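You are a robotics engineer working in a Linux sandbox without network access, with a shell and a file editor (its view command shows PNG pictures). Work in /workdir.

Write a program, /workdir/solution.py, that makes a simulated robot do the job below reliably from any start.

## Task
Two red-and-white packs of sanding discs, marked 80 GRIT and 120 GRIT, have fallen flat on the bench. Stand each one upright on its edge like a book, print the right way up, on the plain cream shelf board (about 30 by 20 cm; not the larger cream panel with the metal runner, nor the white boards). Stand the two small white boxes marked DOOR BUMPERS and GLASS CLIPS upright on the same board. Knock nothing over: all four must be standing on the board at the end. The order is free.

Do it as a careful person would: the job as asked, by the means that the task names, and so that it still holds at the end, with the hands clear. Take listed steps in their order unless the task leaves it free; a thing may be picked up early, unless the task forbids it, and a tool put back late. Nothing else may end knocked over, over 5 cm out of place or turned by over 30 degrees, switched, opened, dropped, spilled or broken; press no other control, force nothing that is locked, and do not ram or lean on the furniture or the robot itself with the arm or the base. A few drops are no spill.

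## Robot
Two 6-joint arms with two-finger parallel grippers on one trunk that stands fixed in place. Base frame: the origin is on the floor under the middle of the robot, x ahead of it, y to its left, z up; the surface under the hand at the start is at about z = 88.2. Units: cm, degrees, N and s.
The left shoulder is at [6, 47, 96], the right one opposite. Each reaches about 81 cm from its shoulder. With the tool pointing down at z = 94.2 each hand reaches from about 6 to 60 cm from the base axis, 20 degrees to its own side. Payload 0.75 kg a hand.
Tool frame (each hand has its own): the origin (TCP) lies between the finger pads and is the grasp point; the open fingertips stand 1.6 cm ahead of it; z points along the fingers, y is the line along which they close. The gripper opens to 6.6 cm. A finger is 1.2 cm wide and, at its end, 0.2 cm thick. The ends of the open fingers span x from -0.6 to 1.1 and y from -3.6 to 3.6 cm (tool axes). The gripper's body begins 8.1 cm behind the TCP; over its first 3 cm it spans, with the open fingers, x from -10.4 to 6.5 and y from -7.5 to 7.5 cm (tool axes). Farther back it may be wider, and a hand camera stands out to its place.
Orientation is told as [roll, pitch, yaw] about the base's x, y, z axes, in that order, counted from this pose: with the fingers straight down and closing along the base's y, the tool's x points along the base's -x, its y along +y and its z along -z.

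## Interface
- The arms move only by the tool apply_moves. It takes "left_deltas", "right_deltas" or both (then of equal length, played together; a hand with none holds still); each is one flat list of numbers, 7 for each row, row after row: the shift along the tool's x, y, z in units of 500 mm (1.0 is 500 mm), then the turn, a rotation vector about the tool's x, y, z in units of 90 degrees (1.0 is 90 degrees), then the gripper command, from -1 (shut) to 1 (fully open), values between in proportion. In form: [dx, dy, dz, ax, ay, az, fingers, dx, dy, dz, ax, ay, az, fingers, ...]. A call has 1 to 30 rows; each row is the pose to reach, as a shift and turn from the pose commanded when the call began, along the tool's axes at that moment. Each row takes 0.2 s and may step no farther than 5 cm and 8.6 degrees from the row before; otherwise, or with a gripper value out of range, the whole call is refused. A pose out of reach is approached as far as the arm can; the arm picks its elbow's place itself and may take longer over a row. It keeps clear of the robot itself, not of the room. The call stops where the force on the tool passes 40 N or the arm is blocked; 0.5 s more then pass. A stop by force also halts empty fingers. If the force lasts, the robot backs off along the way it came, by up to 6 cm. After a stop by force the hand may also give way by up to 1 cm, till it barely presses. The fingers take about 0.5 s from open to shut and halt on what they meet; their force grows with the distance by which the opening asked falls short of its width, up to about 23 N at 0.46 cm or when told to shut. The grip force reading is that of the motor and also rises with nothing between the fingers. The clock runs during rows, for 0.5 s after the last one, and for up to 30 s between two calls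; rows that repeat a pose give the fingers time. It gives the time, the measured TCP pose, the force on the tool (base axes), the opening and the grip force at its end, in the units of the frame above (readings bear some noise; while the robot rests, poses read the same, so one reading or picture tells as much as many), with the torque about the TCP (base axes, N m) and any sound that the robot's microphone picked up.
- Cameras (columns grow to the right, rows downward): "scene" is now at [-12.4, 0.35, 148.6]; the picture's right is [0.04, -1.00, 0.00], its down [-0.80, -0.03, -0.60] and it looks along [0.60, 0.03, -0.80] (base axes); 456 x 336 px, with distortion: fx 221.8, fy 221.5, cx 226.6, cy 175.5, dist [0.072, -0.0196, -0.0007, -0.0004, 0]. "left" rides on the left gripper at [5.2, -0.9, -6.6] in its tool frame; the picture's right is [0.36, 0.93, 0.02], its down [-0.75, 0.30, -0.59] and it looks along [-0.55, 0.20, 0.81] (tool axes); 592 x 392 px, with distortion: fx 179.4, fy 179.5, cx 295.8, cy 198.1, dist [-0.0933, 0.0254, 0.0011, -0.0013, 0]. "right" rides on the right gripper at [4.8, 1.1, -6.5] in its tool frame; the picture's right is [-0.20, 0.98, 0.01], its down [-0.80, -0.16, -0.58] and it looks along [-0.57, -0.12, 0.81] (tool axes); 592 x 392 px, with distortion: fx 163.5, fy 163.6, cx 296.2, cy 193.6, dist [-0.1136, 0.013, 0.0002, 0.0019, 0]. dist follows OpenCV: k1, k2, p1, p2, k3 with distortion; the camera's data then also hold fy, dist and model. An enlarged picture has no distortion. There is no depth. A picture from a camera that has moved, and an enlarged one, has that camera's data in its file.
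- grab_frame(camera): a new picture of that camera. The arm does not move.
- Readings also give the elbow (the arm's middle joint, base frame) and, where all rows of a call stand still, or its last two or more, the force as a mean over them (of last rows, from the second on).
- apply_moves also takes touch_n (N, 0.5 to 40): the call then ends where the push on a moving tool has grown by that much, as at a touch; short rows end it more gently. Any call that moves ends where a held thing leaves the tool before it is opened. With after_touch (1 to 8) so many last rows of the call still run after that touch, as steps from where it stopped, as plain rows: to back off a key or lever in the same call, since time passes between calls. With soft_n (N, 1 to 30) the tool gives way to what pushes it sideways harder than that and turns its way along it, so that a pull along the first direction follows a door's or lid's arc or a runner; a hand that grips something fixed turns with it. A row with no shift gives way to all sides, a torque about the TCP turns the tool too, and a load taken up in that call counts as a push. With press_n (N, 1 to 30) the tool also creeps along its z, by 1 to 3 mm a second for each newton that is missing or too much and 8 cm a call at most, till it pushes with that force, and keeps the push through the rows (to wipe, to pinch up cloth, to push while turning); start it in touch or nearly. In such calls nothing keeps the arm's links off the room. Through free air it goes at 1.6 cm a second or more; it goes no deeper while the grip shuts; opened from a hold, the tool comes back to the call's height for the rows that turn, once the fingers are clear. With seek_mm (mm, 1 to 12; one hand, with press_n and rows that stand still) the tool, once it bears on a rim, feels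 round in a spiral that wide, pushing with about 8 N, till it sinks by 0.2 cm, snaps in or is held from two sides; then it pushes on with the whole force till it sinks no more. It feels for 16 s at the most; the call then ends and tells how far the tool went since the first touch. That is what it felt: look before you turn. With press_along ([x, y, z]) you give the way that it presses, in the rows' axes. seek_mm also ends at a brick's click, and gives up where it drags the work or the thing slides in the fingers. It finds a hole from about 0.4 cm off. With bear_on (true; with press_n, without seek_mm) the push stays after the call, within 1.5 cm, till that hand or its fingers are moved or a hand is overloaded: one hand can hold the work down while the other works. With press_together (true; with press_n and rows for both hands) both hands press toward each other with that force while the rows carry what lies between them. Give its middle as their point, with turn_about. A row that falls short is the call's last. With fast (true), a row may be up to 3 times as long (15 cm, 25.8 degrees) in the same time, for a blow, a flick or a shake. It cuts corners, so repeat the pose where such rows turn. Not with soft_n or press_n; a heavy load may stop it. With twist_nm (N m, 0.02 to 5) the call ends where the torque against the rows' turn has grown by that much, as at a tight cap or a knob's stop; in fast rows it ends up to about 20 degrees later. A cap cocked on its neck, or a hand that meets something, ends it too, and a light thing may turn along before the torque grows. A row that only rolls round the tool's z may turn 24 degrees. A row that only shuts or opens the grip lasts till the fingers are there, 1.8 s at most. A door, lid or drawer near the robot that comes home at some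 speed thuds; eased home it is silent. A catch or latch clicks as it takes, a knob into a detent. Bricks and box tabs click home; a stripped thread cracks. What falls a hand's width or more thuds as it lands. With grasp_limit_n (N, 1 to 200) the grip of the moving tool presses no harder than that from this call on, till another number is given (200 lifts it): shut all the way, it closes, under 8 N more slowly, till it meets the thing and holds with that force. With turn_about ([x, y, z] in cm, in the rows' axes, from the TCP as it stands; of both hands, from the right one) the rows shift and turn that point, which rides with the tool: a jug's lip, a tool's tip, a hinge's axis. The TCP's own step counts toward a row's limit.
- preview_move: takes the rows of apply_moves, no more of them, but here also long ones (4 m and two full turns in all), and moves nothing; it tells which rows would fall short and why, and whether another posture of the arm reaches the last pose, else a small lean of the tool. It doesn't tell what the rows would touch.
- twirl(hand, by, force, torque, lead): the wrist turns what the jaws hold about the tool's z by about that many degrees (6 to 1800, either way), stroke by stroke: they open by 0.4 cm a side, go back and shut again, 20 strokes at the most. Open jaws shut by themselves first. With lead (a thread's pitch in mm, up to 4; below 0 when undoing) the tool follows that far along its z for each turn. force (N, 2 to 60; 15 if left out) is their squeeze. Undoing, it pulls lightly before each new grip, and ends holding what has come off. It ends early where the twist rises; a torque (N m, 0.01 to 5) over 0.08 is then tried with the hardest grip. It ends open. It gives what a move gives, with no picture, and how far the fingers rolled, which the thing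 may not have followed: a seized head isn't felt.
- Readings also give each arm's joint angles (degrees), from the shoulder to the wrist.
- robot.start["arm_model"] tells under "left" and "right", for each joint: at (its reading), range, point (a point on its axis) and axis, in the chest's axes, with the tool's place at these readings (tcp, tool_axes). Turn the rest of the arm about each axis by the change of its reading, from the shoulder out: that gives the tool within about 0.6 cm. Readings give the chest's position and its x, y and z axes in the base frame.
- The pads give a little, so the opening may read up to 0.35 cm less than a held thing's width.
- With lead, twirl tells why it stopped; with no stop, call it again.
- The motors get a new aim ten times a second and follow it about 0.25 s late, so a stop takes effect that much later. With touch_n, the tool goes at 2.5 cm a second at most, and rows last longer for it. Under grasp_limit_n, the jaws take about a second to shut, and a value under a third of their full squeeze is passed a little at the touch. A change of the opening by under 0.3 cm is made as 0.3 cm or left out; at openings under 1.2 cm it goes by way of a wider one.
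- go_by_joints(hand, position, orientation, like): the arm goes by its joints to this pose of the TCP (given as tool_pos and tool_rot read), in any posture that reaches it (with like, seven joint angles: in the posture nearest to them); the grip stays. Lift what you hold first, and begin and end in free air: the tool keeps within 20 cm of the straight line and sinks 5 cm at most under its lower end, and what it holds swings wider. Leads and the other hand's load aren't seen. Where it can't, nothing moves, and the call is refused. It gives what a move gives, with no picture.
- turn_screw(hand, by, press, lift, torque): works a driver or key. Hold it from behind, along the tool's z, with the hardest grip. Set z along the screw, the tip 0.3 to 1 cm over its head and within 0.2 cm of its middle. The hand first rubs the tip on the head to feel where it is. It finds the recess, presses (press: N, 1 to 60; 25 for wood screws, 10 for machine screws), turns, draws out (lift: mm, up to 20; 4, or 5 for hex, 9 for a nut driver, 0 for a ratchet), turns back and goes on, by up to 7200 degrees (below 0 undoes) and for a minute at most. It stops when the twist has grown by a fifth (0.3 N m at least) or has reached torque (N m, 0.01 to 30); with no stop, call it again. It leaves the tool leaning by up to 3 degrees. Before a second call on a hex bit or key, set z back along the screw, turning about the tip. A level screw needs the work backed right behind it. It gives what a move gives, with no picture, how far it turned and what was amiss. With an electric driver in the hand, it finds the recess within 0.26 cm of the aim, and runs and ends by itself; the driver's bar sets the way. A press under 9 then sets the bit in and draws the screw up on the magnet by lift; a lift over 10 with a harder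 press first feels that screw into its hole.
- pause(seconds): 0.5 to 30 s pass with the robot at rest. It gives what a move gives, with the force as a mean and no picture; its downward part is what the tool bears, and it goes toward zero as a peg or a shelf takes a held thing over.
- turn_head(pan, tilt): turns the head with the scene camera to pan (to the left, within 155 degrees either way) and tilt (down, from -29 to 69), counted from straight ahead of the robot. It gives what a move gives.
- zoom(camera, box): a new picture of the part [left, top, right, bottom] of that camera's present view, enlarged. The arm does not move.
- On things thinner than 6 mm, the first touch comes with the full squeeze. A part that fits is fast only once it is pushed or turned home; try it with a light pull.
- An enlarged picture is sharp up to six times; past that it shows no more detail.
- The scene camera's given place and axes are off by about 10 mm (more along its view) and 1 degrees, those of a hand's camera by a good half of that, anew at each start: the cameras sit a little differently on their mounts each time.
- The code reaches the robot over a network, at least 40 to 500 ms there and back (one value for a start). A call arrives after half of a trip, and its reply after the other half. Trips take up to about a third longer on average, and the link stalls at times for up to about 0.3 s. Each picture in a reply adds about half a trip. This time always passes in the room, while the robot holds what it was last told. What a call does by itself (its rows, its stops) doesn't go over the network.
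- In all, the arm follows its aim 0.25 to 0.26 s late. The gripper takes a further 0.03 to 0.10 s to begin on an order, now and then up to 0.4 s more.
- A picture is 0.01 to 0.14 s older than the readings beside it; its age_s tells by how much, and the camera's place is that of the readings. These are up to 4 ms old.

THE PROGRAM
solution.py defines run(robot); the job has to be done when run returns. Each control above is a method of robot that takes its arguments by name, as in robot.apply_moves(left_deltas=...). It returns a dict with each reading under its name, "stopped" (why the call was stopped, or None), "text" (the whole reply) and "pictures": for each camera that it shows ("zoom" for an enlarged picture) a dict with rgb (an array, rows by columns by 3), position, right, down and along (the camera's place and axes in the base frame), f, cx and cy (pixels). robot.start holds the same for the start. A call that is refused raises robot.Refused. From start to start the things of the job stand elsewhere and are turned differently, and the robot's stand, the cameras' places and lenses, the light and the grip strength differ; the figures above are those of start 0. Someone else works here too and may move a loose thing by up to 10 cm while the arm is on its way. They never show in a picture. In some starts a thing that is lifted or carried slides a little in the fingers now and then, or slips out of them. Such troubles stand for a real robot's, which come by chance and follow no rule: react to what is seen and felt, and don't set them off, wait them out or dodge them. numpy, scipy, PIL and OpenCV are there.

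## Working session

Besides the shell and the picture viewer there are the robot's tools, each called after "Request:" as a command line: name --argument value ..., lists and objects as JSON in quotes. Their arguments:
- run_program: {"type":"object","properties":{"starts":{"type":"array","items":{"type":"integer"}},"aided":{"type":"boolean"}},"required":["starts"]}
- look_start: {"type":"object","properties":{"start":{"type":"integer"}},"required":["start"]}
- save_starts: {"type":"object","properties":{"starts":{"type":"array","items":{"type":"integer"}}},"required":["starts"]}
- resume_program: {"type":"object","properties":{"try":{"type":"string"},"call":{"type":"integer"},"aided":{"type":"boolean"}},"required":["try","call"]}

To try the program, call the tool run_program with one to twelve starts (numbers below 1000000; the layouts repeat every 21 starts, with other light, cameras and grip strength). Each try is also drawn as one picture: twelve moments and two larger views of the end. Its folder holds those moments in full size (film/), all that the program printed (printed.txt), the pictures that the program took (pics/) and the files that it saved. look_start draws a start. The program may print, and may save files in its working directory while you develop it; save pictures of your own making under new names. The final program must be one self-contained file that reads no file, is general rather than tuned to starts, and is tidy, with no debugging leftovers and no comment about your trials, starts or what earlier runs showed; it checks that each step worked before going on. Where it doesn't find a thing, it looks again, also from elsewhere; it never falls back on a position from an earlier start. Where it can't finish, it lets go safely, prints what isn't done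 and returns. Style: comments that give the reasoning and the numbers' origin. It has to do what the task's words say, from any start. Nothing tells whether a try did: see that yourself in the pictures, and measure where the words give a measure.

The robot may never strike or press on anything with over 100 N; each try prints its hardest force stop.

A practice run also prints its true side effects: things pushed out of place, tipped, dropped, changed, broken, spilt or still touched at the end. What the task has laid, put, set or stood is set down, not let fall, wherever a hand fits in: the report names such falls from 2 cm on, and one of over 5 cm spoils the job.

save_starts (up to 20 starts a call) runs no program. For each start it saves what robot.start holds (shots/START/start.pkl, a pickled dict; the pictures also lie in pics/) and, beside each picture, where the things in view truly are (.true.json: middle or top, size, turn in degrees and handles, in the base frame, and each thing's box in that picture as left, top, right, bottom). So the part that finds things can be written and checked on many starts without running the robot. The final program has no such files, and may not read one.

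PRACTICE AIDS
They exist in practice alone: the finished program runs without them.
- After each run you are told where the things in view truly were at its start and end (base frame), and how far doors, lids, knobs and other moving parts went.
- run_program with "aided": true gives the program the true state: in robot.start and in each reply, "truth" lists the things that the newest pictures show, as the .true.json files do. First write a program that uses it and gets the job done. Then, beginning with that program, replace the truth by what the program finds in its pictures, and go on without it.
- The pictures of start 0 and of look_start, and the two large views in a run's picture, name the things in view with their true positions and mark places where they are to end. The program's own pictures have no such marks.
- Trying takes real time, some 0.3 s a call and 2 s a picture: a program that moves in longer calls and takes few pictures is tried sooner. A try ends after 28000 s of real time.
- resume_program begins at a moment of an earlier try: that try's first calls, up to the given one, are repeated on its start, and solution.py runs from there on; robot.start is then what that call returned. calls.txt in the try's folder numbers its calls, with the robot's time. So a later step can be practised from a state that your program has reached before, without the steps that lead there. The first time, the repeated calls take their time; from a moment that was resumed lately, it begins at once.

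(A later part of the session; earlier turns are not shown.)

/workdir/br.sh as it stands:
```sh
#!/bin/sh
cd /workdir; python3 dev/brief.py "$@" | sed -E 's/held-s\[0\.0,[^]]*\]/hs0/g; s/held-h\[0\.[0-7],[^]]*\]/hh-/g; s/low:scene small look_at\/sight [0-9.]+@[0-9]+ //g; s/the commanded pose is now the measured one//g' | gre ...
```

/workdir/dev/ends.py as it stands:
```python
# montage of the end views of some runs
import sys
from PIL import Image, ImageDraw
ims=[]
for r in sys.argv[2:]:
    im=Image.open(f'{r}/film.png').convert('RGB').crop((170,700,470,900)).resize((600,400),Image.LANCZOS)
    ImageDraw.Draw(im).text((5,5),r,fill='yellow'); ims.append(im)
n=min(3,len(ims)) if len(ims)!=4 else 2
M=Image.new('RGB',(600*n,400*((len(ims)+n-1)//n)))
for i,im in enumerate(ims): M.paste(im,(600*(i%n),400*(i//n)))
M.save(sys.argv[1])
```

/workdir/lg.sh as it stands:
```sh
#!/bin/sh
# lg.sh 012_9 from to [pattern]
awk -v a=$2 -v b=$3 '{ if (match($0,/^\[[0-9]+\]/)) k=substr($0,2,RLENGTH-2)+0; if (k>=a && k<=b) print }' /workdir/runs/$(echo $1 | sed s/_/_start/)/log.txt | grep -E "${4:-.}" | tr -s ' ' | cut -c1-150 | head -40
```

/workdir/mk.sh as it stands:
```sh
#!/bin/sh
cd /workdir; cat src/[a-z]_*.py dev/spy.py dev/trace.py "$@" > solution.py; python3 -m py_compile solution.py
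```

Request:
run_program --starts '[2100,2101,2102,2103,2104,2105,2106,2107,2108,2109,2110]'

```text
start 2100: the program ran to its end; ended at 281 s after 207 calls; force stops 0; side effects: none; picture: runs/021_start2100/film.png
truly, at the start (base frame, cm): sanding disc pack middle [27.4, 27.3, 89.8], turned -73.0 degrees; adjustable shelf middle [38.8, -1.0, 89.1], turned 95.0 degrees; sanding disc pack middle [28.4, -27.9, 89.8], turned -88.0 degrees; hardware kit box middle [43.8, -24.6, 94.1], turned -91.0 degrees; hardware kit box middle [57.2, 21.5, 94.1], turned -32.0 degrees; hinge mounting plate middle [60.5, -5.6, 90.3], slid to -0.0 (shut 0.0, open 1.2); impact driver direction switch middle [64.6, -39.3, 111.3], turned to -25.0 degrees (shut -25.0, open 25.0); impact driver middle [69.1, -38.4, 101.8], turned 12.0 degrees; cabinet side panel middle [68.7, -10.2, 89.1], turned -88.0 degrees; impact driver trigger middle [68.7, -38.5, 103.0], slid to -0.0 (shut 0.0, open 0.8)
truly, at the end (base frame, cm): 
truly, parts that move: hinge mounting plate slides from 0 (shut) to 12 (open) mm: -0 at the start, -0 to -0 on the way, -0 at the end; impact driver direction switch turns from -25 (shut) to 25 (open) degrees: -25 at the start, -25 to -25 on the way, -25 at the end; impact driver trigger slides from 0 (shut) to 8 (open) mm: -0 at the start, -0 to -0 on the way, -0 at the end; toggle clamp lever turns from 0 (shut) to 80 (open) degrees: 80 at the start, 80 to 80 on the way, 80 at the end; cordless drill direction switch turns from -25 (shut) to 25 (open) degrees: -25 at the start, -25 to -25 on the way, -25 at the end; front hinge plate screw slides from 0 (shut) to 12 (open) mm: 0 at the start, 0 to 0 on the way, 0 at the end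; drawer runner rail slides from 0 (shut) to 12 (open) mm: -0 at the start, -0 to -0 on the way, -0 at the end; right dowel slides from 0 (shut) to 14 (open) mm: -0 at the start, -0 to -0 on the way, -0 at the end
Done: both packs and both boxes stand upright on the board.

start 2101: the program ran to its end; ended at 301 s after 211 calls; force stops 0; side effects: none; picture: runs/021_start2101/film.png
truly, at the start (base frame, cm): sanding disc pack middle [33.2, 23.6, 90.3], turned -96.0 degrees; adjustable shelf middle [39.5, -3.4, 89.6], turned 90.0 degrees; sanding disc pack middle [27.6, -30.1, 90.3], turned -96.0 degrees; hardware kit box middle [63.9, 17.4, 93.8], turned -27.0 degrees; hardware kit box middle [44.6, -29.9, 93.8], turned 135.0 degrees; hinge mounting plate middle [66.0, -4.9, 90.8], slid to -0.0 (shut 0.0, open 1.2)
truly, at the end (base frame, cm): sanding disc pack middle [37.5, 9.0, 97.4], turned -179.0 degrees; adjustable shelf middle [39.5, -3.4, 89.6], turned 90.0 degrees; sanding disc pack middle [33.3, -5.7, 97.4], turned 90.0 degrees; hardware kit box middle [44.1, -0.8, 95.6], turned -90.0 degrees; hardware kit box middle [42.9, -13.0, 95.6], turned -180.0 degrees; impact driver direction switch middle [62.3, -47.1, 111.8], turned to -25.0 degrees (shut -25.0, open 25.0); cabinet knob middle [48.8, -64.9, 90.1], turned -132.0 degrees; carpenter pencil middle [42.9, 71.7, 89.1], turned -128.0 degrees; impact driver middle [66.9, -46.7, 102.3], turned 4.0 degrees; cabinet knob middle [56.5, -55.7, 90.1], turned -143.0 degrees; cordless drill direction switch middle [68.2, 48.2, 111.8], turned to -25.0 degrees (shut -25.0, open 25.0); bar pull middle [52.0, 71.1, 89.3], turned -102.0 degrees; slab drawer front middle [29.8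, -82.6, 89.7], turned -100.0 degrees; cordless drill middle [75.2, 47.0, 102.3], turned -10.0 degrees; battery pack middle [64.9, -46.9, 91.2], turned 4.0 degrees; battery pack middle [64.4, -64.5, 91.2], turned -4.0 degrees
truly, parts that move: hinge mounting plate slides from 0 (shut) to 12 (open) mm: -0 at the start, -0 to -0 on the way, -0 at the end; impact driver direction switch turns from -25 (shut) to 25 (open) degrees: -25 at the start, -25 to -25 on the way, -25 at the end; cordless drill direction switch turns from -25 (shut) to 25 (open) degrees: -25 at the start, -25 to -25 on the way, -25 at the end; impact driver trigger slides from 0 (shut) to 8 (open) mm: -0 at the start, -0 to -0 on the way, -0 at the end; toggle clamp lever turns from 0 (shut) to 80 (open) degrees: 80 at the start, 80 to 80 on the way, 80 at the end; front hinge plate screw slides from 0 (shut) to 12 (open) mm: 0 at the start, 0 to 0 on the way, 0 at the end; cordless drill trigger slides from 0 (shut) to 8 (open) mm: -0 at the start, -0 to -0 on the way, -0 at the end; back hinge plate screw slides from 0 (shut) to 12 (open) mm: 0 at the start, 0 to 0 on the way, 0 at the end
Trouble with a pack of sanding discs: it has been moved. Looking again.
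Done: both packs and both boxes stand upright on the board.

start 2102: the program ran to its end; ended at 574 s after 350 calls; force stops 0; side effects: none; picture: runs/021_start2102/film.png
truly, at the start (base frame, cm): sanding disc pack middle [36.6, 20.0, 89.5], turned -89.0 degrees; adjustable shelf middle [51.8, -9.9, 89.0], turned -86.0 degrees; sanding disc pack middle [41.6, -34.6, 89.5], turned -84.0 degrees; hardware kit box middle [56.9, -33.8, 93.6], turned -155.0 degrees; hardware kit box middle [69.5, 13.5, 93.6], turned 13.0 degrees
truly, at the end (base frame, cm): sanding disc pack middle [52.9, -5.9, 96.4], turned -161.0 degrees; adjustable shelf middle [51.8, -9.9, 89.0], turned -86.0 degrees; sanding disc pack middle [44.9, -17.3, 96.4], turned -86.0 degrees; hardware kit box middle [55.8, -16.9, 95.4], turned -102.0 degrees; hardware kit box middle [47.8, 0.5, 95.4], turned 4.0 degrees; carpenter pencil middle [32.3, 72.0, 88.4], turned 96.0 degrees; cordless drill direction switch middle [64.3, 50.5, 111.2], turned to -25.0 degrees (shut -25.0, open 25.0); bar pull middle [38.3, 72.7, 88.6], turned -84.0 degrees; cordless drill middle [71.4, 50.8, 101.7], turned 2.0 degrees; cordless drill trigger middle [68.5, 50.7, 102.9], slid to -0.0 (shut 0.0, open 0.8); battery pack middle [66.9, 50.7, 90.6], turned 2.0 degrees; cabinet knob middle [65.6, -61.5, 89.5], turned -131.0 degrees; battery pack middle [60.0, 85.0, 103.1], turned -164.0 degrees
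truly, parts that move: cordless drill trigger slides from 0 (shut) to 8 (open) mm: -0 at the start, -0 to -0 on the way, -0 at the end; cordless drill direction switch turns from -25 (shut) to 25 (open) degrees: -25 at the start, -25 to -25 on the way, -25 at the end; hinge mounting plate slides from 0 (shut) to 12 (open) mm: -0 at the start, -0 to -0 on the way, -0 at the end; toggle clamp lever turns from 0 (shut) to 80 (open) degrees: 80 at the start, 80 to 80 on the way, 80 at the end; drawer runner rail slides from 0 (shut) to 12 (open) mm: -0 at the start, -0 to -0 on the way, -0 at the end; front hinge plate screw slides from 0 (shut) to 12 (open) mm: 0 at the start, 0 to 0 on the way, 0 at the end; back hinge plate screw slides from 0 (shut) to 12 (open) mm: 0 at the start, 0 to 0 on the way, 0 at the end; left runner screw slides from 0 (shut) to 12 (open) mm: 12 at the start, 12 to 12 on the way, 12 at the end
Trouble with a small box: it has been moved. Looking again.
Trouble with a small box: it has been moved. Looking again.
Trouble with a small box: it has been moved. Looking again.
Trouble with a small box: it has been moved. Looking again.
Trouble with a small box: it has been moved. Looking again.
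Trouble with a pack of sanding discs: it has been moved. Looking again.
Trouble with a small box: it can't be brought on as it is held now. Looking again.
Trouble with a small box: the hand's camera doesn't see it. Looking again.
Trouble with a small box: the hand's camera doesn't see it. Looking again.
Done: both packs and both boxes stand upright on the board.

start 2103: the program ran to its end; ended at 321 s after 208 calls; force stops 0; side effects: none; picture: runs/021_start2103/film.png
truly, at the start (base frame, cm): sanding disc pack middle [38.1, 27.1, 89.9], turned -94.0 degrees; adjustable shelf middle [49.8, -0.1, 89.3], turned -88.0 degrees; sanding disc pack middle [34.8, -26.8, 89.9], turned -94.0 degrees; hardware kit box middle [48.8, -31.0, 93.9], turned -180.0 degrees; hardware kit box middle [60.1, 28.2, 93.9], turned 155.0 degrees
truly, at the end (base frame, cm): sanding disc pack middle [43.8, 4.3, 97.6], turned 92.0 degrees; adjustable shelf middle [49.8, -0.1, 89.3], turned -88.0 degrees; sanding disc pack middle [49.2, -12.1, 97.6], turned 2.0 degrees; hardware kit box middle [53.6, -1.2, 95.7], turned -103.0 degrees; hardware kit box middle [52.9, 10.7, 95.7], turned -179.0 degrees; cabinet knob middle [55.4, -50.6, 89.9], turned -68.0 degrees; slab drawer front middle [40.0, -81.2, 89.4], turned -110.0 degrees; cabinet knob middle [58.3, -66.7, 89.9], turned -78.0 degrees; carpenter pencil middle [44.0, 80.3, 88.7], turned -94.0 degrees; impact driver direction switch middle [69.9, -41.8, 111.5], turned to -25.0 degrees (shut -25.0, open 25.0); cordless drill direction switch middle [71.8, 53.7, 111.5], turned to -25.0 degrees (shut -25.0, open 25.0); bar pull middle [50.0, 80.0, 89.0], turned -94.0 degrees; impact driver middle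 [74.4, -41.3, 102.0], turned 6.0 degrees; cordless drill middle [78.8, 52.7, 102.0], turned -8.0 degrees
truly, parts that move: impact driver direction switch turns from -25 (shut) to 25 (open) degrees: -25 at the start, -25 to -25 on the way, -25 at the end; cordless drill direction switch turns from -25 (shut) to 25 (open) degrees: -25 at the start, -25 to -25 on the way, -25 at the end; toggle clamp lever turns from 0 (shut) to 80 (open) degrees: 80 at the start, 80 to 80 on the way, 80 at the end; cordless drill trigger slides from 0 (shut) to 8 (open) mm: -0 at the start, -0 to -0 on the way, -0 at the end; hinge mounting plate slides from 0 (shut) to 12 (open) mm: -0 at the start, -0 to -0 on the way, -0 at the end; right dowel slides from 0 (shut) to 14 (open) mm: -0 at the start, -0 to -0 on the way, -0 at the end; front hinge plate screw slides from 0 (shut) to 12 (open) mm: 0 at the start, 0 to 0 on the way, 0 at the end; back hinge plate screw slides from 0 (shut) to 12 (open) mm: 0 at the start, 0 to 0 on the way, 0 at the end
Trouble with a small box: the hand's camera doesn't see it. Looking again.
Trouble with a small box: the hand's camera doesn't see it. Looking again.
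Trouble with a small box: the hand's camera doesn't see it. Looking again.
Done: both packs and both boxes stand upright on the board.

start 2104: the program ran to its end; ended at 392 s after 222 calls; force stops 0; side effects: none; picture: runs/021_start2104/film.png
truly, at the start (base frame, cm): sanding disc pack middle [27.8, 18.8, 88.6], turned -91.0 degrees; adjustable shelf middle [34.0, -6.5, 88.1], turned 91.0 degrees; sanding disc pack middle [26.7, -35.2, 88.6], turned -91.0 degrees; hardware kit box middle [42.5, -29.2, 92.3], turned -70.0 degrees; hardware kit box middle [54.3, 19.9, 92.3], turned 4.0 degrees; hinge mounting plate middle [58.3, -15.6, 89.3], slid to -0.0 (shut 0.0, open 1.2); cabinet side panel middle [67.3, -18.6, 88.1], turned -77.0 degrees; impact driver direction switch middle [62.4, -48.7, 110.2], turned to -25.0 degrees (shut -25.0, open 25.0)
truly, at the end (base frame, cm): 
truly, parts that move: hinge mounting plate slides from 0 (shut) to 12 (open) mm: -0 at the start, -0 to -0 on the way, -0 at the end; impact driver direction switch turns from -25 (shut) to 25 (open) degrees: -25 at the start, -25 to -25 on the way, -25 at the end; toggle clamp lever turns from 0 (shut) to 80 (open) degrees: 80 at the start, 80 to 80 on the way, 80 at the end; cordless drill direction switch turns from -25 (shut) to 25 (open) degrees: -25 at the start, -25 to -25 on the way, -25 at the end; front hinge plate screw slides from 0 (shut) to 12 (open) mm: 0 at the start, 0 to 0 on the way, 0 at the end; back hinge plate screw slides from 0 (shut) to 12 (open) mm: 0 at the start, 0 to 0 on the way, 0 at the end; impact driver trigger slides from 0 (shut) to 8 (open) mm: -0 at the start, -0 to -0 on the way, -0 at the end; cordless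 drill trigger slides from 0 (shut) to 8 (open) mm: -0 at the start, -0 to -0 on the way, -0 at the end
Trouble with a pack of sanding discs: it has been moved. Looking again.
Done: both packs and both boxes stand upright on the board.

start 2105: the program ran to its end; ended at 400 s after 244 calls; force stops 0; side effects: none; picture: runs/021_start2105/film.png
truly, at the start (base frame, cm): sanding disc pack middle [34.1, 33.1, 88.7], turned -95.0 degrees; adjustable shelf middle [42.4, 4.7, 88.0], turned -89.0 degrees; sanding disc pack middle [29.6, -20.7, 88.7], turned -95.0 degrees; hardware kit box middle [51.1, -30.0, 92.5], turned 161.0 degrees; hardware kit box middle [67.4, 24.9, 92.5], turned 41.0 degrees; hinge mounting plate middle [67.9, -2.0, 89.2], slid to -0.0 (shut 0.0, open 1.2)
truly, at the end (base frame, cm): 
truly, parts that move: hinge mounting plate slides from 0 (shut) to 12 (open) mm: -0 at the start, -0 to -0 on the way, -0 at the end; toggle clamp lever turns from 0 (shut) to 80 (open) degrees: 80 at the start, 80 to 80 on the way, 80 at the end; cordless drill trigger slides from 0 (shut) to 8 (open) mm: -0 at the start, -0 to -0 on the way, -0 at the end; cordless drill direction switch turns from -25 (shut) to 25 (open) degrees: -25 at the start, -25 to -25 on the way, -25 at the end; right dowel slides from 0 (shut) to 14 (open) mm: -0 at the start, -0 to -0 on the way, -0 at the end; front hinge plate screw slides from 0 (shut) to 12 (open) mm: 0 at the start, 0 to 0 on the way, 0 at the end; drawer runner rail slides from 0 (shut) to 12 (open) mm: -0 at the start, -0 to -0 on the way, -0 at the end; back hinge plate screw slides from 0 (shut) to 12 (open) mm: 0 at the start, 0 to 0 on the way, 0 at the end
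Trouble with a pack of sanding discs: it has been moved. Looking again.
Done: both packs and both boxes stand upright on the board.

start 2106: the program ran to its end; ended at 318 s after 222 calls; force stops 0; side effects: none; picture: runs/021_start2106/film.png
truly, at the start (base frame, cm): sanding disc pack middle [28.4, 24.0, 88.8], turned -89.0 degrees; adjustable shelf middle [37.5, -3.1, 88.1], turned -5.0 degrees; sanding disc pack middle [29.0, -30.0, 88.8], turned -89.0 degrees; hardware kit box middle [55.9, 19.3, 92.8], turned 134.0 degrees; hardware kit box middle [47.9, -19.6, 92.8], turned -17.0 degrees; hinge mounting plate middle [63.9, -7.8, 89.3], slid to -0.0 (shut 0.0, open 1.2); impact driver direction switch middle [65.1, -42.0, 110.3], turned to -25.0 degrees (shut -25.0, open 25.0); impact driver middle [69.6, -41.2, 100.9], turned 11.0 degrees
truly, at the end (base frame, cm): sanding disc pack middle [25.5, -3.1, 96.1], turned 85.0 degrees; adjustable shelf middle [37.5, -3.1, 88.1], turned -5.0 degrees; sanding disc pack middle [38.1, -9.1, 96.1], turned -5.0 degrees; hardware kit box middle [48.3, -0.5, 94.6], turned 85.0 degrees; hardware kit box middle [36.5, 1.3, 94.6], turned 9.0 degrees; cordless drill direction switch middle [60.1, 53.3, 110.3], turned to -25.0 degrees (shut -25.0, open 25.0); cordless drill middle [67.2, 52.9, 100.9], turned -3.0 degrees; impact driver direction switch middle [65.1, -42.0, 110.3], turned to -25.0 degrees (shut -25.0, open 25.0); cabinet knob middle [54.6, -56.9, 88.7], turned -60.0 degrees; carpenter pencil middle [30.4, 77.9, 87.6], turned -89.0 degrees; bar pull middle [36.4, 78.0, 87.8], turned -89.0 degrees; slab drawer front middle [42.3, -75.9, 88.2], turned -136.0 degrees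; impact driver middle [69.6, -41.2, 100.9], turned 11.0 degrees; cabinet knob middle [58.5, -62.9, 88.7], turned -51.0 degrees; battery pack middle [62.7, 53.2, 89.7], turned -3.0 degrees
truly, parts that move: hinge mounting plate slides from 0 (shut) to 12 (open) mm: -0 at the start, -0 to -0 on the way, -0 at the end; impact driver direction switch turns from -25 (shut) to 25 (open) degrees: -25 at the start, -25 to -25 on the way, -25 at the end; cordless drill direction switch turns from -25 (shut) to 25 (open) degrees: -25 at the start, -25 to -25 on the way, -25 at the end; cordless drill trigger slides from 0 (shut) to 8 (open) mm: -0 at the start, -0 to -0 on the way, -0 at the end; toggle clamp lever turns from 0 (shut) to 80 (open) degrees: 80 at the start, 80 to 80 on the way, 80 at the end; front hinge plate screw slides from 0 (shut) to 12 (open) mm: 0 at the start, 0 to 0 on the way, 0 at the end; back hinge plate screw slides from 0 (shut) to 12 (open) mm: 0 at the start, 0 to 0 on the way, 0 at the end; impact driver trigger slides from 0 (shut) to 8 (open) mm: -0 at the start, -0 to -0 on the way, -0 at the end
Trouble with a pack of sanding discs: it has been moved. Looking again.
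Done: both packs and both boxes stand upright on the board.

start 2107: the program ran to its end; ended at 305 s after 209 calls; force stops 0; side effects: none; picture: runs/021_start2107/film.png
truly, at the start (base frame, cm): sanding disc pack middle [37.7, 36.5, 89.2], turned -96.0 degrees; adjustable shelf middle [40.3, 8.6, 88.5], turned -95.0 degrees; sanding disc pack middle [32.1, -17.2, 89.2], turned -96.0 degrees; hardware kit box middle [75.9, 24.5, 93.0], turned 3.0 degrees; hardware kit box middle [50.2, -14.1, 93.0], turned 167.0 degrees; hinge mounting plate middle [64.3, -3.3, 89.7], slid to -0.0 (shut 0.0, open 1.2)
truly, at the end (base frame, cm): sanding disc pack middle [41.1, 17.9, 96.0], turned 175.0 degrees; adjustable shelf middle [40.3, 8.6, 88.5], turned -95.0 degrees; sanding disc pack middle [32.5, 1.9, 96.0], turned -96.0 degrees; hardware kit box middle [43.7, 8.1, 94.8], turned -6.0 degrees; hardware kit box middle [42.9, -2.6, 94.8], turned 174.0 degrees; slab drawer front middle [40.4, -66.1, 88.6], turned -138.0 degrees; cabinet knob middle [54.2, -50.1, 88.9], turned -47.0 degrees; cabinet knob middle [58.7, -54.5, 88.9], turned -91.0 degrees; impact driver direction switch middle [66.6, -34.2, 110.7], turned to -25.0 degrees (shut -25.0, open 25.0); cordless drill direction switch middle [72.5, 61.1, 110.7], turned to -25.0 degrees (shut -25.0, open 25.0); impact driver middle [71.1, -33.9, 101.2], turned 4.0 degrees; battery pack middle [66.1, -64.8, 90.1], turned 11.0 degrees
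truly, parts that move: hinge mounting plate slides from 0 (shut) to 12 (open) mm: -0 at the start, -0 to -0 on the way, -0 at the end; impact driver direction switch turns from -25 (shut) to 25 (open) degrees: -25 at the start, -25 to -25 on the way, -25 at the end; cordless drill direction switch turns from -25 (shut) to 25 (open) degrees: -25 at the start, -25 to -25 on the way, -25 at the end; left runner screw slides from 0 (shut) to 12 (open) mm: 12 at the start, 12 to 12 on the way, 12 at the end; toggle clamp lever turns from 0 (shut) to 80 (open) degrees: 80 at the start, 80 to 80 on the way, 80 at the end; drawer runner rail slides from 0 (shut) to 12 (open) mm: -0 at the start, -0 to -0 on the way, -0 at the end; right dowel slides from 0 (shut) to 14 (open) mm: -0 at the start, -0 to -0 on the way, -0 at the end; back hinge plate screw slides from 0 (shut) to 12 (open) mm: 0 at the start, 0 to 0 on the way, 0 at the end
Done: both packs and both boxes stand upright on the board.

start 2108: the program ran to its end; ended at 322 s after 220 calls; force stops 0; side effects: none; picture: runs/021_start2108/film.png
truly, at the start (base frame, cm): sanding disc pack middle [36.3, 27.5, 90.6], turned -80.0 degrees; adjustable shelf middle [41.2, -7.1, 89.9], turned 1.0 degrees; sanding disc pack middle [31.2, -26.6, 90.6], turned -94.0 degrees; hardware kit box middle [55.9, 24.8, 94.5], turned 56.0 degrees; hardware kit box middle [45.6, -28.3, 94.5], turned -71.0 degrees; hinge mounting plate middle [68.0, -8.3, 91.1], slid to -0.0 (shut 0.0, open 1.2); impact driver direction switch middle [66.0, -42.0, 112.0], turned to -25.0 degrees (shut -25.0, open 25.0); impact driver middle [70.5, -41.5, 102.6], turned 6.0 degrees
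truly, at the end (base frame, cm): sanding disc pack middle [39.0, -7.3, 98.0], turned -90.0 degrees; adjustable shelf middle [41.2, -7.1, 89.9], turned 1.0 degrees; sanding disc pack middle [30.4, -7.4, 98.0], turned -89.0 degrees; hardware kit box middle [49.1, -1.3, 96.3], turned 1.0 degrees; hardware kit box middle [49.5, -11.7, 96.3], turned 1.0 degrees; cabinet knob middle [52.1, -54.9, 90.4], turned -53.0 degrees; slab drawer front middle [36.6, -77.7, 89.9], turned -76.0 degrees; cabinet knob middle [56.8, -64.8, 90.4], turned -100.0 degrees; carpenter pencil middle [41.3, 80.4, 89.3], turned -94.0 degrees; impact driver middle [70.5, -41.5, 102.6], turned 6.0 degrees; bar pull middle [47.3, 80.0, 89.5], turned -94.0 degrees; cordless drill middle [75.9, 52.5, 102.6], turned -8.0 degrees; cordless drill trigger middle [73.0, 52.9, 103.7], slid to -0.0 (shut 0.0, open 0.8); battery pack middle [68.6, -59.0, 91.5], turned 24.0 degrees
truly, parts that move: hinge mounting plate slides from 0 (shut) to 12 (open) mm: -0 at the start, -0 to -0 on the way, -0 at the end; impact driver direction switch turns from -25 (shut) to 25 (open) degrees: -25 at the start, -25 to -25 on the way, -25 at the end; cordless drill trigger slides from 0 (shut) to 8 (open) mm: -0 at the start, -0 to -0 on the way, -0 at the end; impact driver trigger slides from 0 (shut) to 8 (open) mm: -0 at the start, -0 to -0 on the way, -0 at the end; cordless drill direction switch turns from -25 (shut) to 25 (open) degrees: -25 at the start, -25 to -25 on the way, -25 at the end; toggle clamp lever turns from 0 (shut) to 80 (open) degrees: 80 at the start, 80 to 80 on the way, 80 at the end; front hinge plate screw slides from 0 (shut) to 12 (open) mm: 0 at the start, 0 to 0 on the way, 0 at the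 end; left runner screw slides from 0 (shut) to 12 (open) mm: 12 at the start, 12 to 12 on the way, 12 at the end
Done: both packs and both boxes stand upright on the board.

start 2109: the program ran to its end; ended at 341 s after 213 calls; force stops 0; side effects: none; picture: runs/021_start2109/film.png
truly, at the start (base frame, cm): sanding disc pack middle [33.4, 32.9, 88.7], turned -88.0 degrees; adjustable shelf middle [40.0, 3.0, 88.1], turned -93.0 degrees; sanding disc pack middle [35.0, -21.1, 88.7], turned -88.0 degrees; hardware kit box middle [63.0, 21.7, 92.4], turned -128.0 degrees; hardware kit box middle [54.0, -28.2, 92.4], turned -116.0 degrees; hinge mounting plate middle [67.0, -0.2, 89.4], slid to -0.0 (shut 0.0, open 1.2); cabinet knob middle [59.3, -43.4, 88.7], turned -130.0 degrees; impact driver direction switch middle [71.6, -33.3, 110.3], turned to -25.0 degrees (shut -25.0, open 25.0)
truly, at the end (base frame, cm): sanding disc pack middle [34.1, 7.1, 95.9], turned 88.0 degrees; adjustable shelf middle [40.0, 3.0, 88.1], turned -93.0 degrees; sanding disc pack middle [39.3, -7.9, 95.9], turned -3.0 degrees; hardware kit box middle [44.0, 13.4, 94.2], turned 177.0 degrees; hardware kit box middle [44.6, 1.5, 94.2], turned -93.0 degrees; slab drawer front middle [48.4, -68.7, 88.2], turned -123.0 degrees; cordless drill middle [71.9, 61.7, 100.9], turned -2.0 degrees; cabinet knob middle [59.3, -43.4, 88.7], turned -130.0 degrees; carpenter pencil middle [34.6, 86.0, 87.6], turned -88.0 degrees; bar pull middle [40.6, 86.1, 87.8], turned -88.0 degrees; battery pack middle [67.4, 61.9, 89.7], turned -2.0 degrees
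truly, parts that move: hinge mounting plate slides from 0 (shut) to 12 (open) mm: -0 at the start, -0 to -0 on the way, -0 at the end; impact driver direction switch turns from -25 (shut) to 25 (open) degrees: -25 at the start, -25 to -25 on the way, -25 at the end; cordless drill direction switch turns from -25 (shut) to 25 (open) degrees: -25 at the start, -25 to -25 on the way, -25 at the end; cordless drill trigger slides from 0 (shut) to 8 (open) mm: -0 at the start, -0 to -0 on the way, -0 at the end; toggle clamp lever turns from 0 (shut) to 80 (open) degrees: 80 at the start, 80 to 80 on the way, 80 at the end; left runner screw slides from 0 (shut) to 12 (open) mm: 12 at the start, 12 to 12 on the way, 12 at the end; drawer runner rail slides from 0 (shut) to 12 (open) mm: -0 at the start, -0 to -0 on the way, -0 at the end; front hinge plate screw slides from 0 (shut) to 12 (open) mm: 0 at the start, 0 to 0 on the way, 0 at the end
Done: both packs and both boxes stand upright on the board.

start 2110: the program ran to its end; ended at 337 s after 239 calls; force stops 0; side effects: none; picture: runs/021_start2110/film.png
truly, at the start (base frame, cm): sanding disc pack middle [34.2, 33.5, 89.2], turned -77.0 degrees; adjustable shelf middle [42.8, 7.5, 88.7], turned -2.0 degrees; sanding disc pack middle [34.0, -21.0, 89.2], turned -89.0 degrees; hardware kit box middle [67.6, 30.3, 92.9], turned 19.0 degrees; hardware kit box middle [48.4, -14.0, 92.9], turned 176.0 degrees; hinge mounting plate middle [67.2, 0.8, 89.9], slid to -0.0 (shut 0.0, open 1.2)
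truly, at the end (base frame, cm): sanding disc pack middle [35.5, 14.6, 96.5], turned -2.0 degrees; adjustable shelf middle [42.8, 7.5, 88.7], turned -2.0 degrees; sanding disc pack middle [46.6, 3.8, 96.5], turned -1.0 degrees; hardware kit box middle [51.0, 12.0, 94.7], turned -2.0 degrees; hardware kit box middle [32.8, 4.4, 94.7], turned -93.0 degrees; slab drawer front middle [41.0, -65.5, 88.7], turned -83.0 degrees; cordless drill direction switch middle [64.7, 62.4, 110.8], turned to -25.0 degrees (shut -25.0, open 25.0); cordless drill middle [71.7, 62.0, 101.4], turned -3.0 degrees; cabinet knob middle [63.9, -54.1, 89.1], turned -97.0 degrees; cabinet knob middle [60.6, -38.4, 89.1], turned -138.0 degrees; carpenter pencil middle [34.9, 86.9, 88.1], turned -89.0 degrees; impact driver direction switch middle [70.0, -32.9, 110.8], turned to -25.0 degrees (shut -25.0, open 25.0); bar pull middle [40.9, 87.0, 88.3], turned -89.0 degrees; battery pack middle [67.3, 62.2, 90.3], turned -3.0 degrees
truly, parts that move: hinge mounting plate slides from 0 (shut) to 12 (open) mm: -0 at the start, -0 to -0 on the way, -0 at the end; cordless drill direction switch turns from -25 (shut) to 25 (open) degrees: -25 at the start, -25 to -25 on the way, -25 at the end; impact driver direction switch turns from -25 (shut) to 25 (open) degrees: -25 at the start, -25 to -25 on the way, -25 at the end; cordless drill trigger slides from 0 (shut) to 8 (open) mm: -0 at the start, -0 to -0 on the way, -0 at the end; toggle clamp lever turns from 0 (shut) to 80 (open) degrees: 80 at the start, 80 to 80 on the way, 80 at the end; front hinge plate screw slides from 0 (shut) to 12 (open) mm: 0 at the start, 0 to 0 on the way, 0 at the end; back hinge plate screw slides from 0 (shut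) to 12 (open) mm: 0 at the start, 0 to 0 on the way, 0 at the end; right dowel slides from 0 (shut) to 14 (open) mm: -0 at the start, -0 to -0 on the way, -0 at the end
Trouble with a pack of sanding discs: it has been moved. Looking again.
Done: both packs and both boxes stand upright on the board.
```

```bash
cd /workdir && python3 dev/ends.py v/ends021.png runs/021_start2100 runs/021_start2104 runs/021_start2105 runs/021_start2102; ./mk.sh
```

```text
(no output)
```

View /workdir/v/ends021.png

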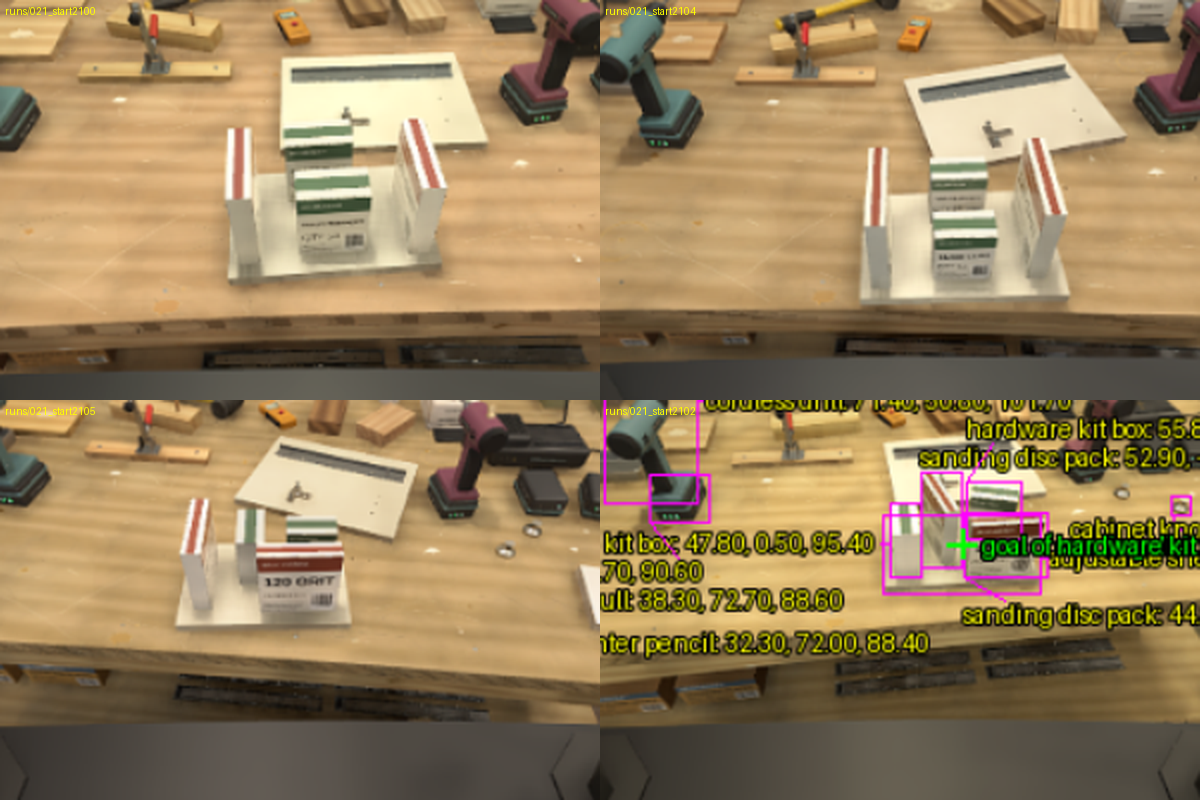

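Request:
run_program --starts '[2102,2103]'

```text
start 2102: the program ran to its end; ended at 549 s after 328 calls; force stops 0; side effects: kit box was dropped, not set down; hardware kit box was let fall 5 cm into its place; picture: runs/022_start2102/film.png
truly, at the start (base frame, cm): sanding disc pack middle [36.6, 20.0, 89.5], turned -89.0 degrees; adjustable shelf middle [51.8, -9.9, 89.0], turned -86.0 degrees; sanding disc pack middle [41.6, -34.6, 89.5], turned -84.0 degrees; hardware kit box middle [56.9, -33.8, 93.6], turned -155.0 degrees; hardware kit box middle [69.5, 13.5, 93.6], turned 13.0 degrees
truly, at the end (base frame, cm): sanding disc pack middle [45.9, -13.8, 96.4], turned -87.0 degrees; adjustable shelf middle [51.8, -9.9, 89.0], turned -86.0 degrees; sanding disc pack middle [55.2, -4.8, 96.4], turned 64.0 degrees; hardware kit box middle [55.9, -20.7, 95.4], turned -176.0 degrees; hardware kit box middle [60.2, 9.9, 93.6], turned -3.0 degrees; carpenter pencil middle [32.3, 72.0, 88.4], turned 96.0 degrees; bar pull middle [38.3, 72.7, 88.6], turned -84.0 degrees; cordless drill middle [71.4, 50.8, 101.7], turned 2.0 degrees; battery pack middle [66.9, 50.7, 90.6], turned 2.0 degrees; cabinet knob middle [65.6, -61.5, 89.5], turned -131.0 degrees; battery pack middle [60.0, 85.0, 103.1], turned -164.0 degrees
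truly, parts that move: cordless drill trigger slides from 0 (shut) to 8 (open) mm: -0 at the start, -0 to -0 on the way, -0 at the end; cordless drill direction switch turns from -25 (shut) to 25 (open) degrees: -25 at the start, -25 to -25 on the way, -25 at the end; hinge mounting plate slides from 0 (shut) to 12 (open) mm: -0 at the start, -0 to -0 on the way, -0 at the end; toggle clamp lever turns from 0 (shut) to 80 (open) degrees: 80 at the start, 80 to 80 on the way, 80 at the end; drawer runner rail slides from 0 (shut) to 12 (open) mm: -0 at the start, -0 to -0 on the way, -0 at the end; front hinge plate screw slides from 0 (shut) to 12 (open) mm: 0 at the start, 0 to 0 on the way, 0 at the end; back hinge plate screw slides from 0 (shut) to 12 (open) mm: 0 at the start, 0 to 0 on the way, 0 at the end; left runner screw slides from 0 (shut) to 12 (open) mm: 12 at the start, 12 to 12 on the way, 12 at the end
Trouble with a small box: it has been moved. Looking again.
Trouble with a small box: it has been moved. Looking again.
Trouble with a small box: it has been moved. Looking again.
Trouble with a small box: it has been moved. Looking again.
Trouble with a small box: it has been moved. Looking again.
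Trouble with a small box: the hand's camera doesn't see it. Looking again.
Trouble with a small box: the hand's camera doesn't see it. Looking again.
Trouble with a small box: the hand's camera doesn't see it. Looking again.
Trouble with a small box: the hand's camera doesn't see it. Looking again.
Trouble with a small box: the hand's camera doesn't see it. Looking again.
Trouble with a small box: the hand's camera doesn't see it. Looking again.
Trouble with a small box: it has slipped out of the fingers. Looking again.
Trouble with a small box: the hand's camera doesn't see it. Looking again.
Not done: a small box is not standing on the board.

start 2103: the program ran to its end; ended at 323 s after 214 calls; force stops 0; side effects: none; picture: runs/022_start2103/film.png
truly, at the start (base frame, cm): sanding disc pack middle [38.1, 27.1, 89.9], turned -94.0 degrees; adjustable shelf middle [49.8, -0.1, 89.3], turned -88.0 degrees; sanding disc pack middle [34.8, -26.8, 89.9], turned -94.0 degrees; hardware kit box middle [48.8, -31.0, 93.9], turned -180.0 degrees; hardware kit box middle [60.1, 28.2, 93.9], turned 155.0 degrees
truly, at the end (base frame, cm): sanding disc pack middle [42.3, 3.3, 97.6], turned 92.0 degrees; adjustable shelf middle [49.8, -0.1, 89.3], turned -88.0 degrees; sanding disc pack middle [49.0, -12.2, 97.6], turned 2.0 degrees; hardware kit box middle [51.9, -2.0, 95.7], turned -177.0 degrees; hardware kit box middle [51.5, 9.5, 95.7], turned -178.0 degrees; cabinet knob middle [55.4, -50.6, 89.9], turned -68.0 degrees; slab drawer front middle [40.0, -81.2, 89.4], turned -110.0 degrees; cabinet knob middle [58.3, -66.7, 89.9], turned -78.0 degrees; carpenter pencil middle [44.0, 80.3, 88.7], turned -94.0 degrees; impact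 driver direction switch middle [69.9, -41.8, 111.5], turned to -25.0 degrees (shut -25.0, open 25.0); cordless drill direction switch middle [71.8, 53.7, 111.5], turned to -25.0 degrees (shut -25.0, open 25.0); bar pull middle [50.0, 80.0, 89.0], turned -94.0 degrees; impact driver middle [74.4, -41.3, 102.0], turned 6.0 degrees; cordless drill middle [78.8, 52.7, 102.0], turned -8.0 degrees
truly, parts that move: impact driver direction switch turns from -25 (shut) to 25 (open) degrees: -25 at the start, -25 to -25 on the way, -25 at the end; cordless drill direction switch turns from -25 (shut) to 25 (open) degrees: -25 at the start, -25 to -25 on the way, -25 at the end; toggle clamp lever turns from 0 (shut) to 80 (open) degrees: 80 at the start, 80 to 80 on the way, 80 at the end; cordless drill trigger slides from 0 (shut) to 8 (open) mm: -0 at the start, -0 to -0 on the way, -0 at the end; hinge mounting plate slides from 0 (shut) to 12 (open) mm: -0 at the start, -0 to -0 on the way, -0 at the end; right dowel slides from 0 (shut) to 14 (open) mm: -0 at the start, -0 to -0 on the way, -0 at the end; front hinge plate screw slides from 0 (shut) to 12 (open) mm: 0 at the start, 0 to 0 on the way, 0 at the end; back hinge plate screw slides from 0 (shut) to 12 (open) mm: 0 at the start, 0 to 0 on the way, 0 at the end
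Trouble with a small box: the hand's camera doesn't see it. Looking again.
Trouble with a small box: the hand's camera doesn't see it. Looking again.
Trouble with a small box: the hand's camera doesn't see it. Looking again.
Done: both packs and both boxes stand upright on the board.
```

```bash
cd /workdir && ./br.sh runs/022_* | cut -c1-2600; ./lg.sh 022_2102 0 40 'mount|fit_near hand|find|take|push'; ./lg.sh 022_2103 0 45 'mount|fit_near hand|take|push'
```

```text
== 022_start2102 | small:l,-77,c6.6@12 low:hand small sight/g 0.65@14 !sight it has been moved@15 | small:l,-77,c6.6@22 low:hand small sight/g 0.66@24 !sight it has been moved@25 | small:l,-77,c6.8@32 low:hand small sight/g 0.00@34 !sight it has been moved@35 | small:l,-77,c7.5@42 low:hand small sight/g 0.66@44 !sight it has been moved@45 | small:l,-77,c8.6@52 low:hand small sight/g 0.62@54 !sight it has been moved@55 | small:r,-28,c0.4@62 slide@102 | pack:r,49,c3.4@120 hh-@138 held-s[0.9,-0.1,0.1,-1.0,-0.8,0.0,-0.6]@139 slide@155 | pack:r,-42,c3.3@173 push@213 low:hand small sight/g 0.63@216 !come_before the hand's camera doesn't see it@217 push@225 low:hand small sight/g 0.74@228 low:hand small sight/g 0.71@231 | small:l,-63,c6.9@243 low:hand small sight/g 0.66@245 !come_before the hand's camera doesn't see it@246 | small:l,-77,c6.3@253 low:hand small sight/g 0.68@255 !come_before the hand's camera doesn't see it@256 | small:l,-77,c4.8@263 low:hand small sight/g 0.00@265 !come_before the hand's camera doesn't see it@266 | small:l,-77,c6.1@273 low:hand small sight/g 0.00@275 !come_b
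    Not done: a small box is not standing on the board.
== 022_start2103 | small:l,-42,c0.9@12 low:hand small sight/g 0.64@14 !come_before the hand's camera doesn't see it@15 | small:l,-42,c0.9@22 low:hand small sight/g 0.64@24 !come_before the hand's camera doesn't see it@25 | small:l,-42,c1.6@32 low:hand small sight/g 0.64@34 !come_before the hand's camera doesn't see it@35 | small:l,-42,c2.1@42 low:hand small sight/g 0.67@47 | small:r,-56,c1.7@83 held-h[0.9,-0.0,-0.0,-1.2,0.1,-0.8,-0.3]@104 hs0@105 replan hs0@110 | pack:l,-42,c4.1@130 | pack:r,28,c2.8@172 held-h[0.9,-0.2,-0.0,-1.0,-0.8,0.1,-0.3]@193 held-s[0.8,0.9,0.5,0.5,0.3,-0.3,0.5]@194 real 424 cpu 37
[0] fit_mount 0.99
[0] fit_mount 1.00
[8] find_board True
[8] find_edge True
[9] find True<pack [36.8 21.2 89.43] yaw -88.6 up [-0. 1. -0.]>[12.6 2.68 13.15]
[10] find True<pack [ 42.25 -33.52 89.45] yaw -83.1 up [ 0. 1. -0.]>[12.62 2.71 13.11]
[11] find True<small [69.89 14.98 93.54] yaw -167.1 up [-0. -0. 1.]>[ 9.02 5. 10.89]
[12] find True<small [ 57.58 -32.61 93.54] yaw -154.6 up [-0. 0. 1.]>[ 8.93 4.97 10.88]
[12] > take <small [69.89 14.98 93.54] yaw -167.1 up [-0. -0. 1.]> <left slant -77 tip [1.46 1.45] pitch 90 cost 6.6>
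[14] fit_near hand small sight/g support 0.65 [ 0.39 -1.46 0.99] [ 2.4 -2. -0.1]
[22] > take <small [69.94 14.99 93.54] yaw -167.1 up [-0. 0. 1.]> <left slant -77 tip [1.46 1.45] pitch 90 cost 6.6>
[24] fit_near hand small sight/g support 0.66 [ 0.32 -1.49 1. ] [ 2.4 -2.1 0. ]
[32] > take <small [69.95 14.99 93.53] yaw -167.1 up [-0. 0. 1.]> <left slant -77 tip [1.46 1.45] pitch 90 cost 6.8>
[34] fit_near hand small sight/g support 0.00 [ 0.29 -1.47 1.05] [ 2.5 -2.6 -0. ]
[0] fit_mount 0.98
[0] fit_mount 1.00
[12] > take <small [60.99 28.56 94.47] yaw 156.1 up [ 0. -0. 1.]> <left slant -42 tip [0. 0.42] pitch 90 cost 0.9>
[14] fit_near hand small sight/g support 0.64 [-1.04 -0.41 -0.22] [-2.2 0.3 0.2]
[22] > take <small [60.99 28.56 94.46] yaw 156.0 up [ 0. -0. 1.]> <left slant -42 tip [0. 0.42] pitch 90 cost 0.9>
[24] fit_near hand small sight/g support 0.64 [-1.02 -0.4 -0.22] [-2.1 0.2 0.2]
[32] > take <small [60.99 28.56 94.46] yaw 156.0 up [ 0. -0. 1.]> <left slant -42 tip [0. 0.42] pitch 90 cost 1.6>
[34] fit_near hand small sight/g support 0.64 [-1.07 -0.41 -0.15] [-2.3 0.1 0. ]
[42] > take <small [60.99 28.56 94.46] yaw 156.0 up [ 0. -0. 1.]> <left slant -42 tip [0. 0.42] pitch 90 cost 2.1>
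[44] fit_near hand small sight/g support 0.82 [-1.02 -0.39 -0.23] [-2.2 0.3 0.1]
```

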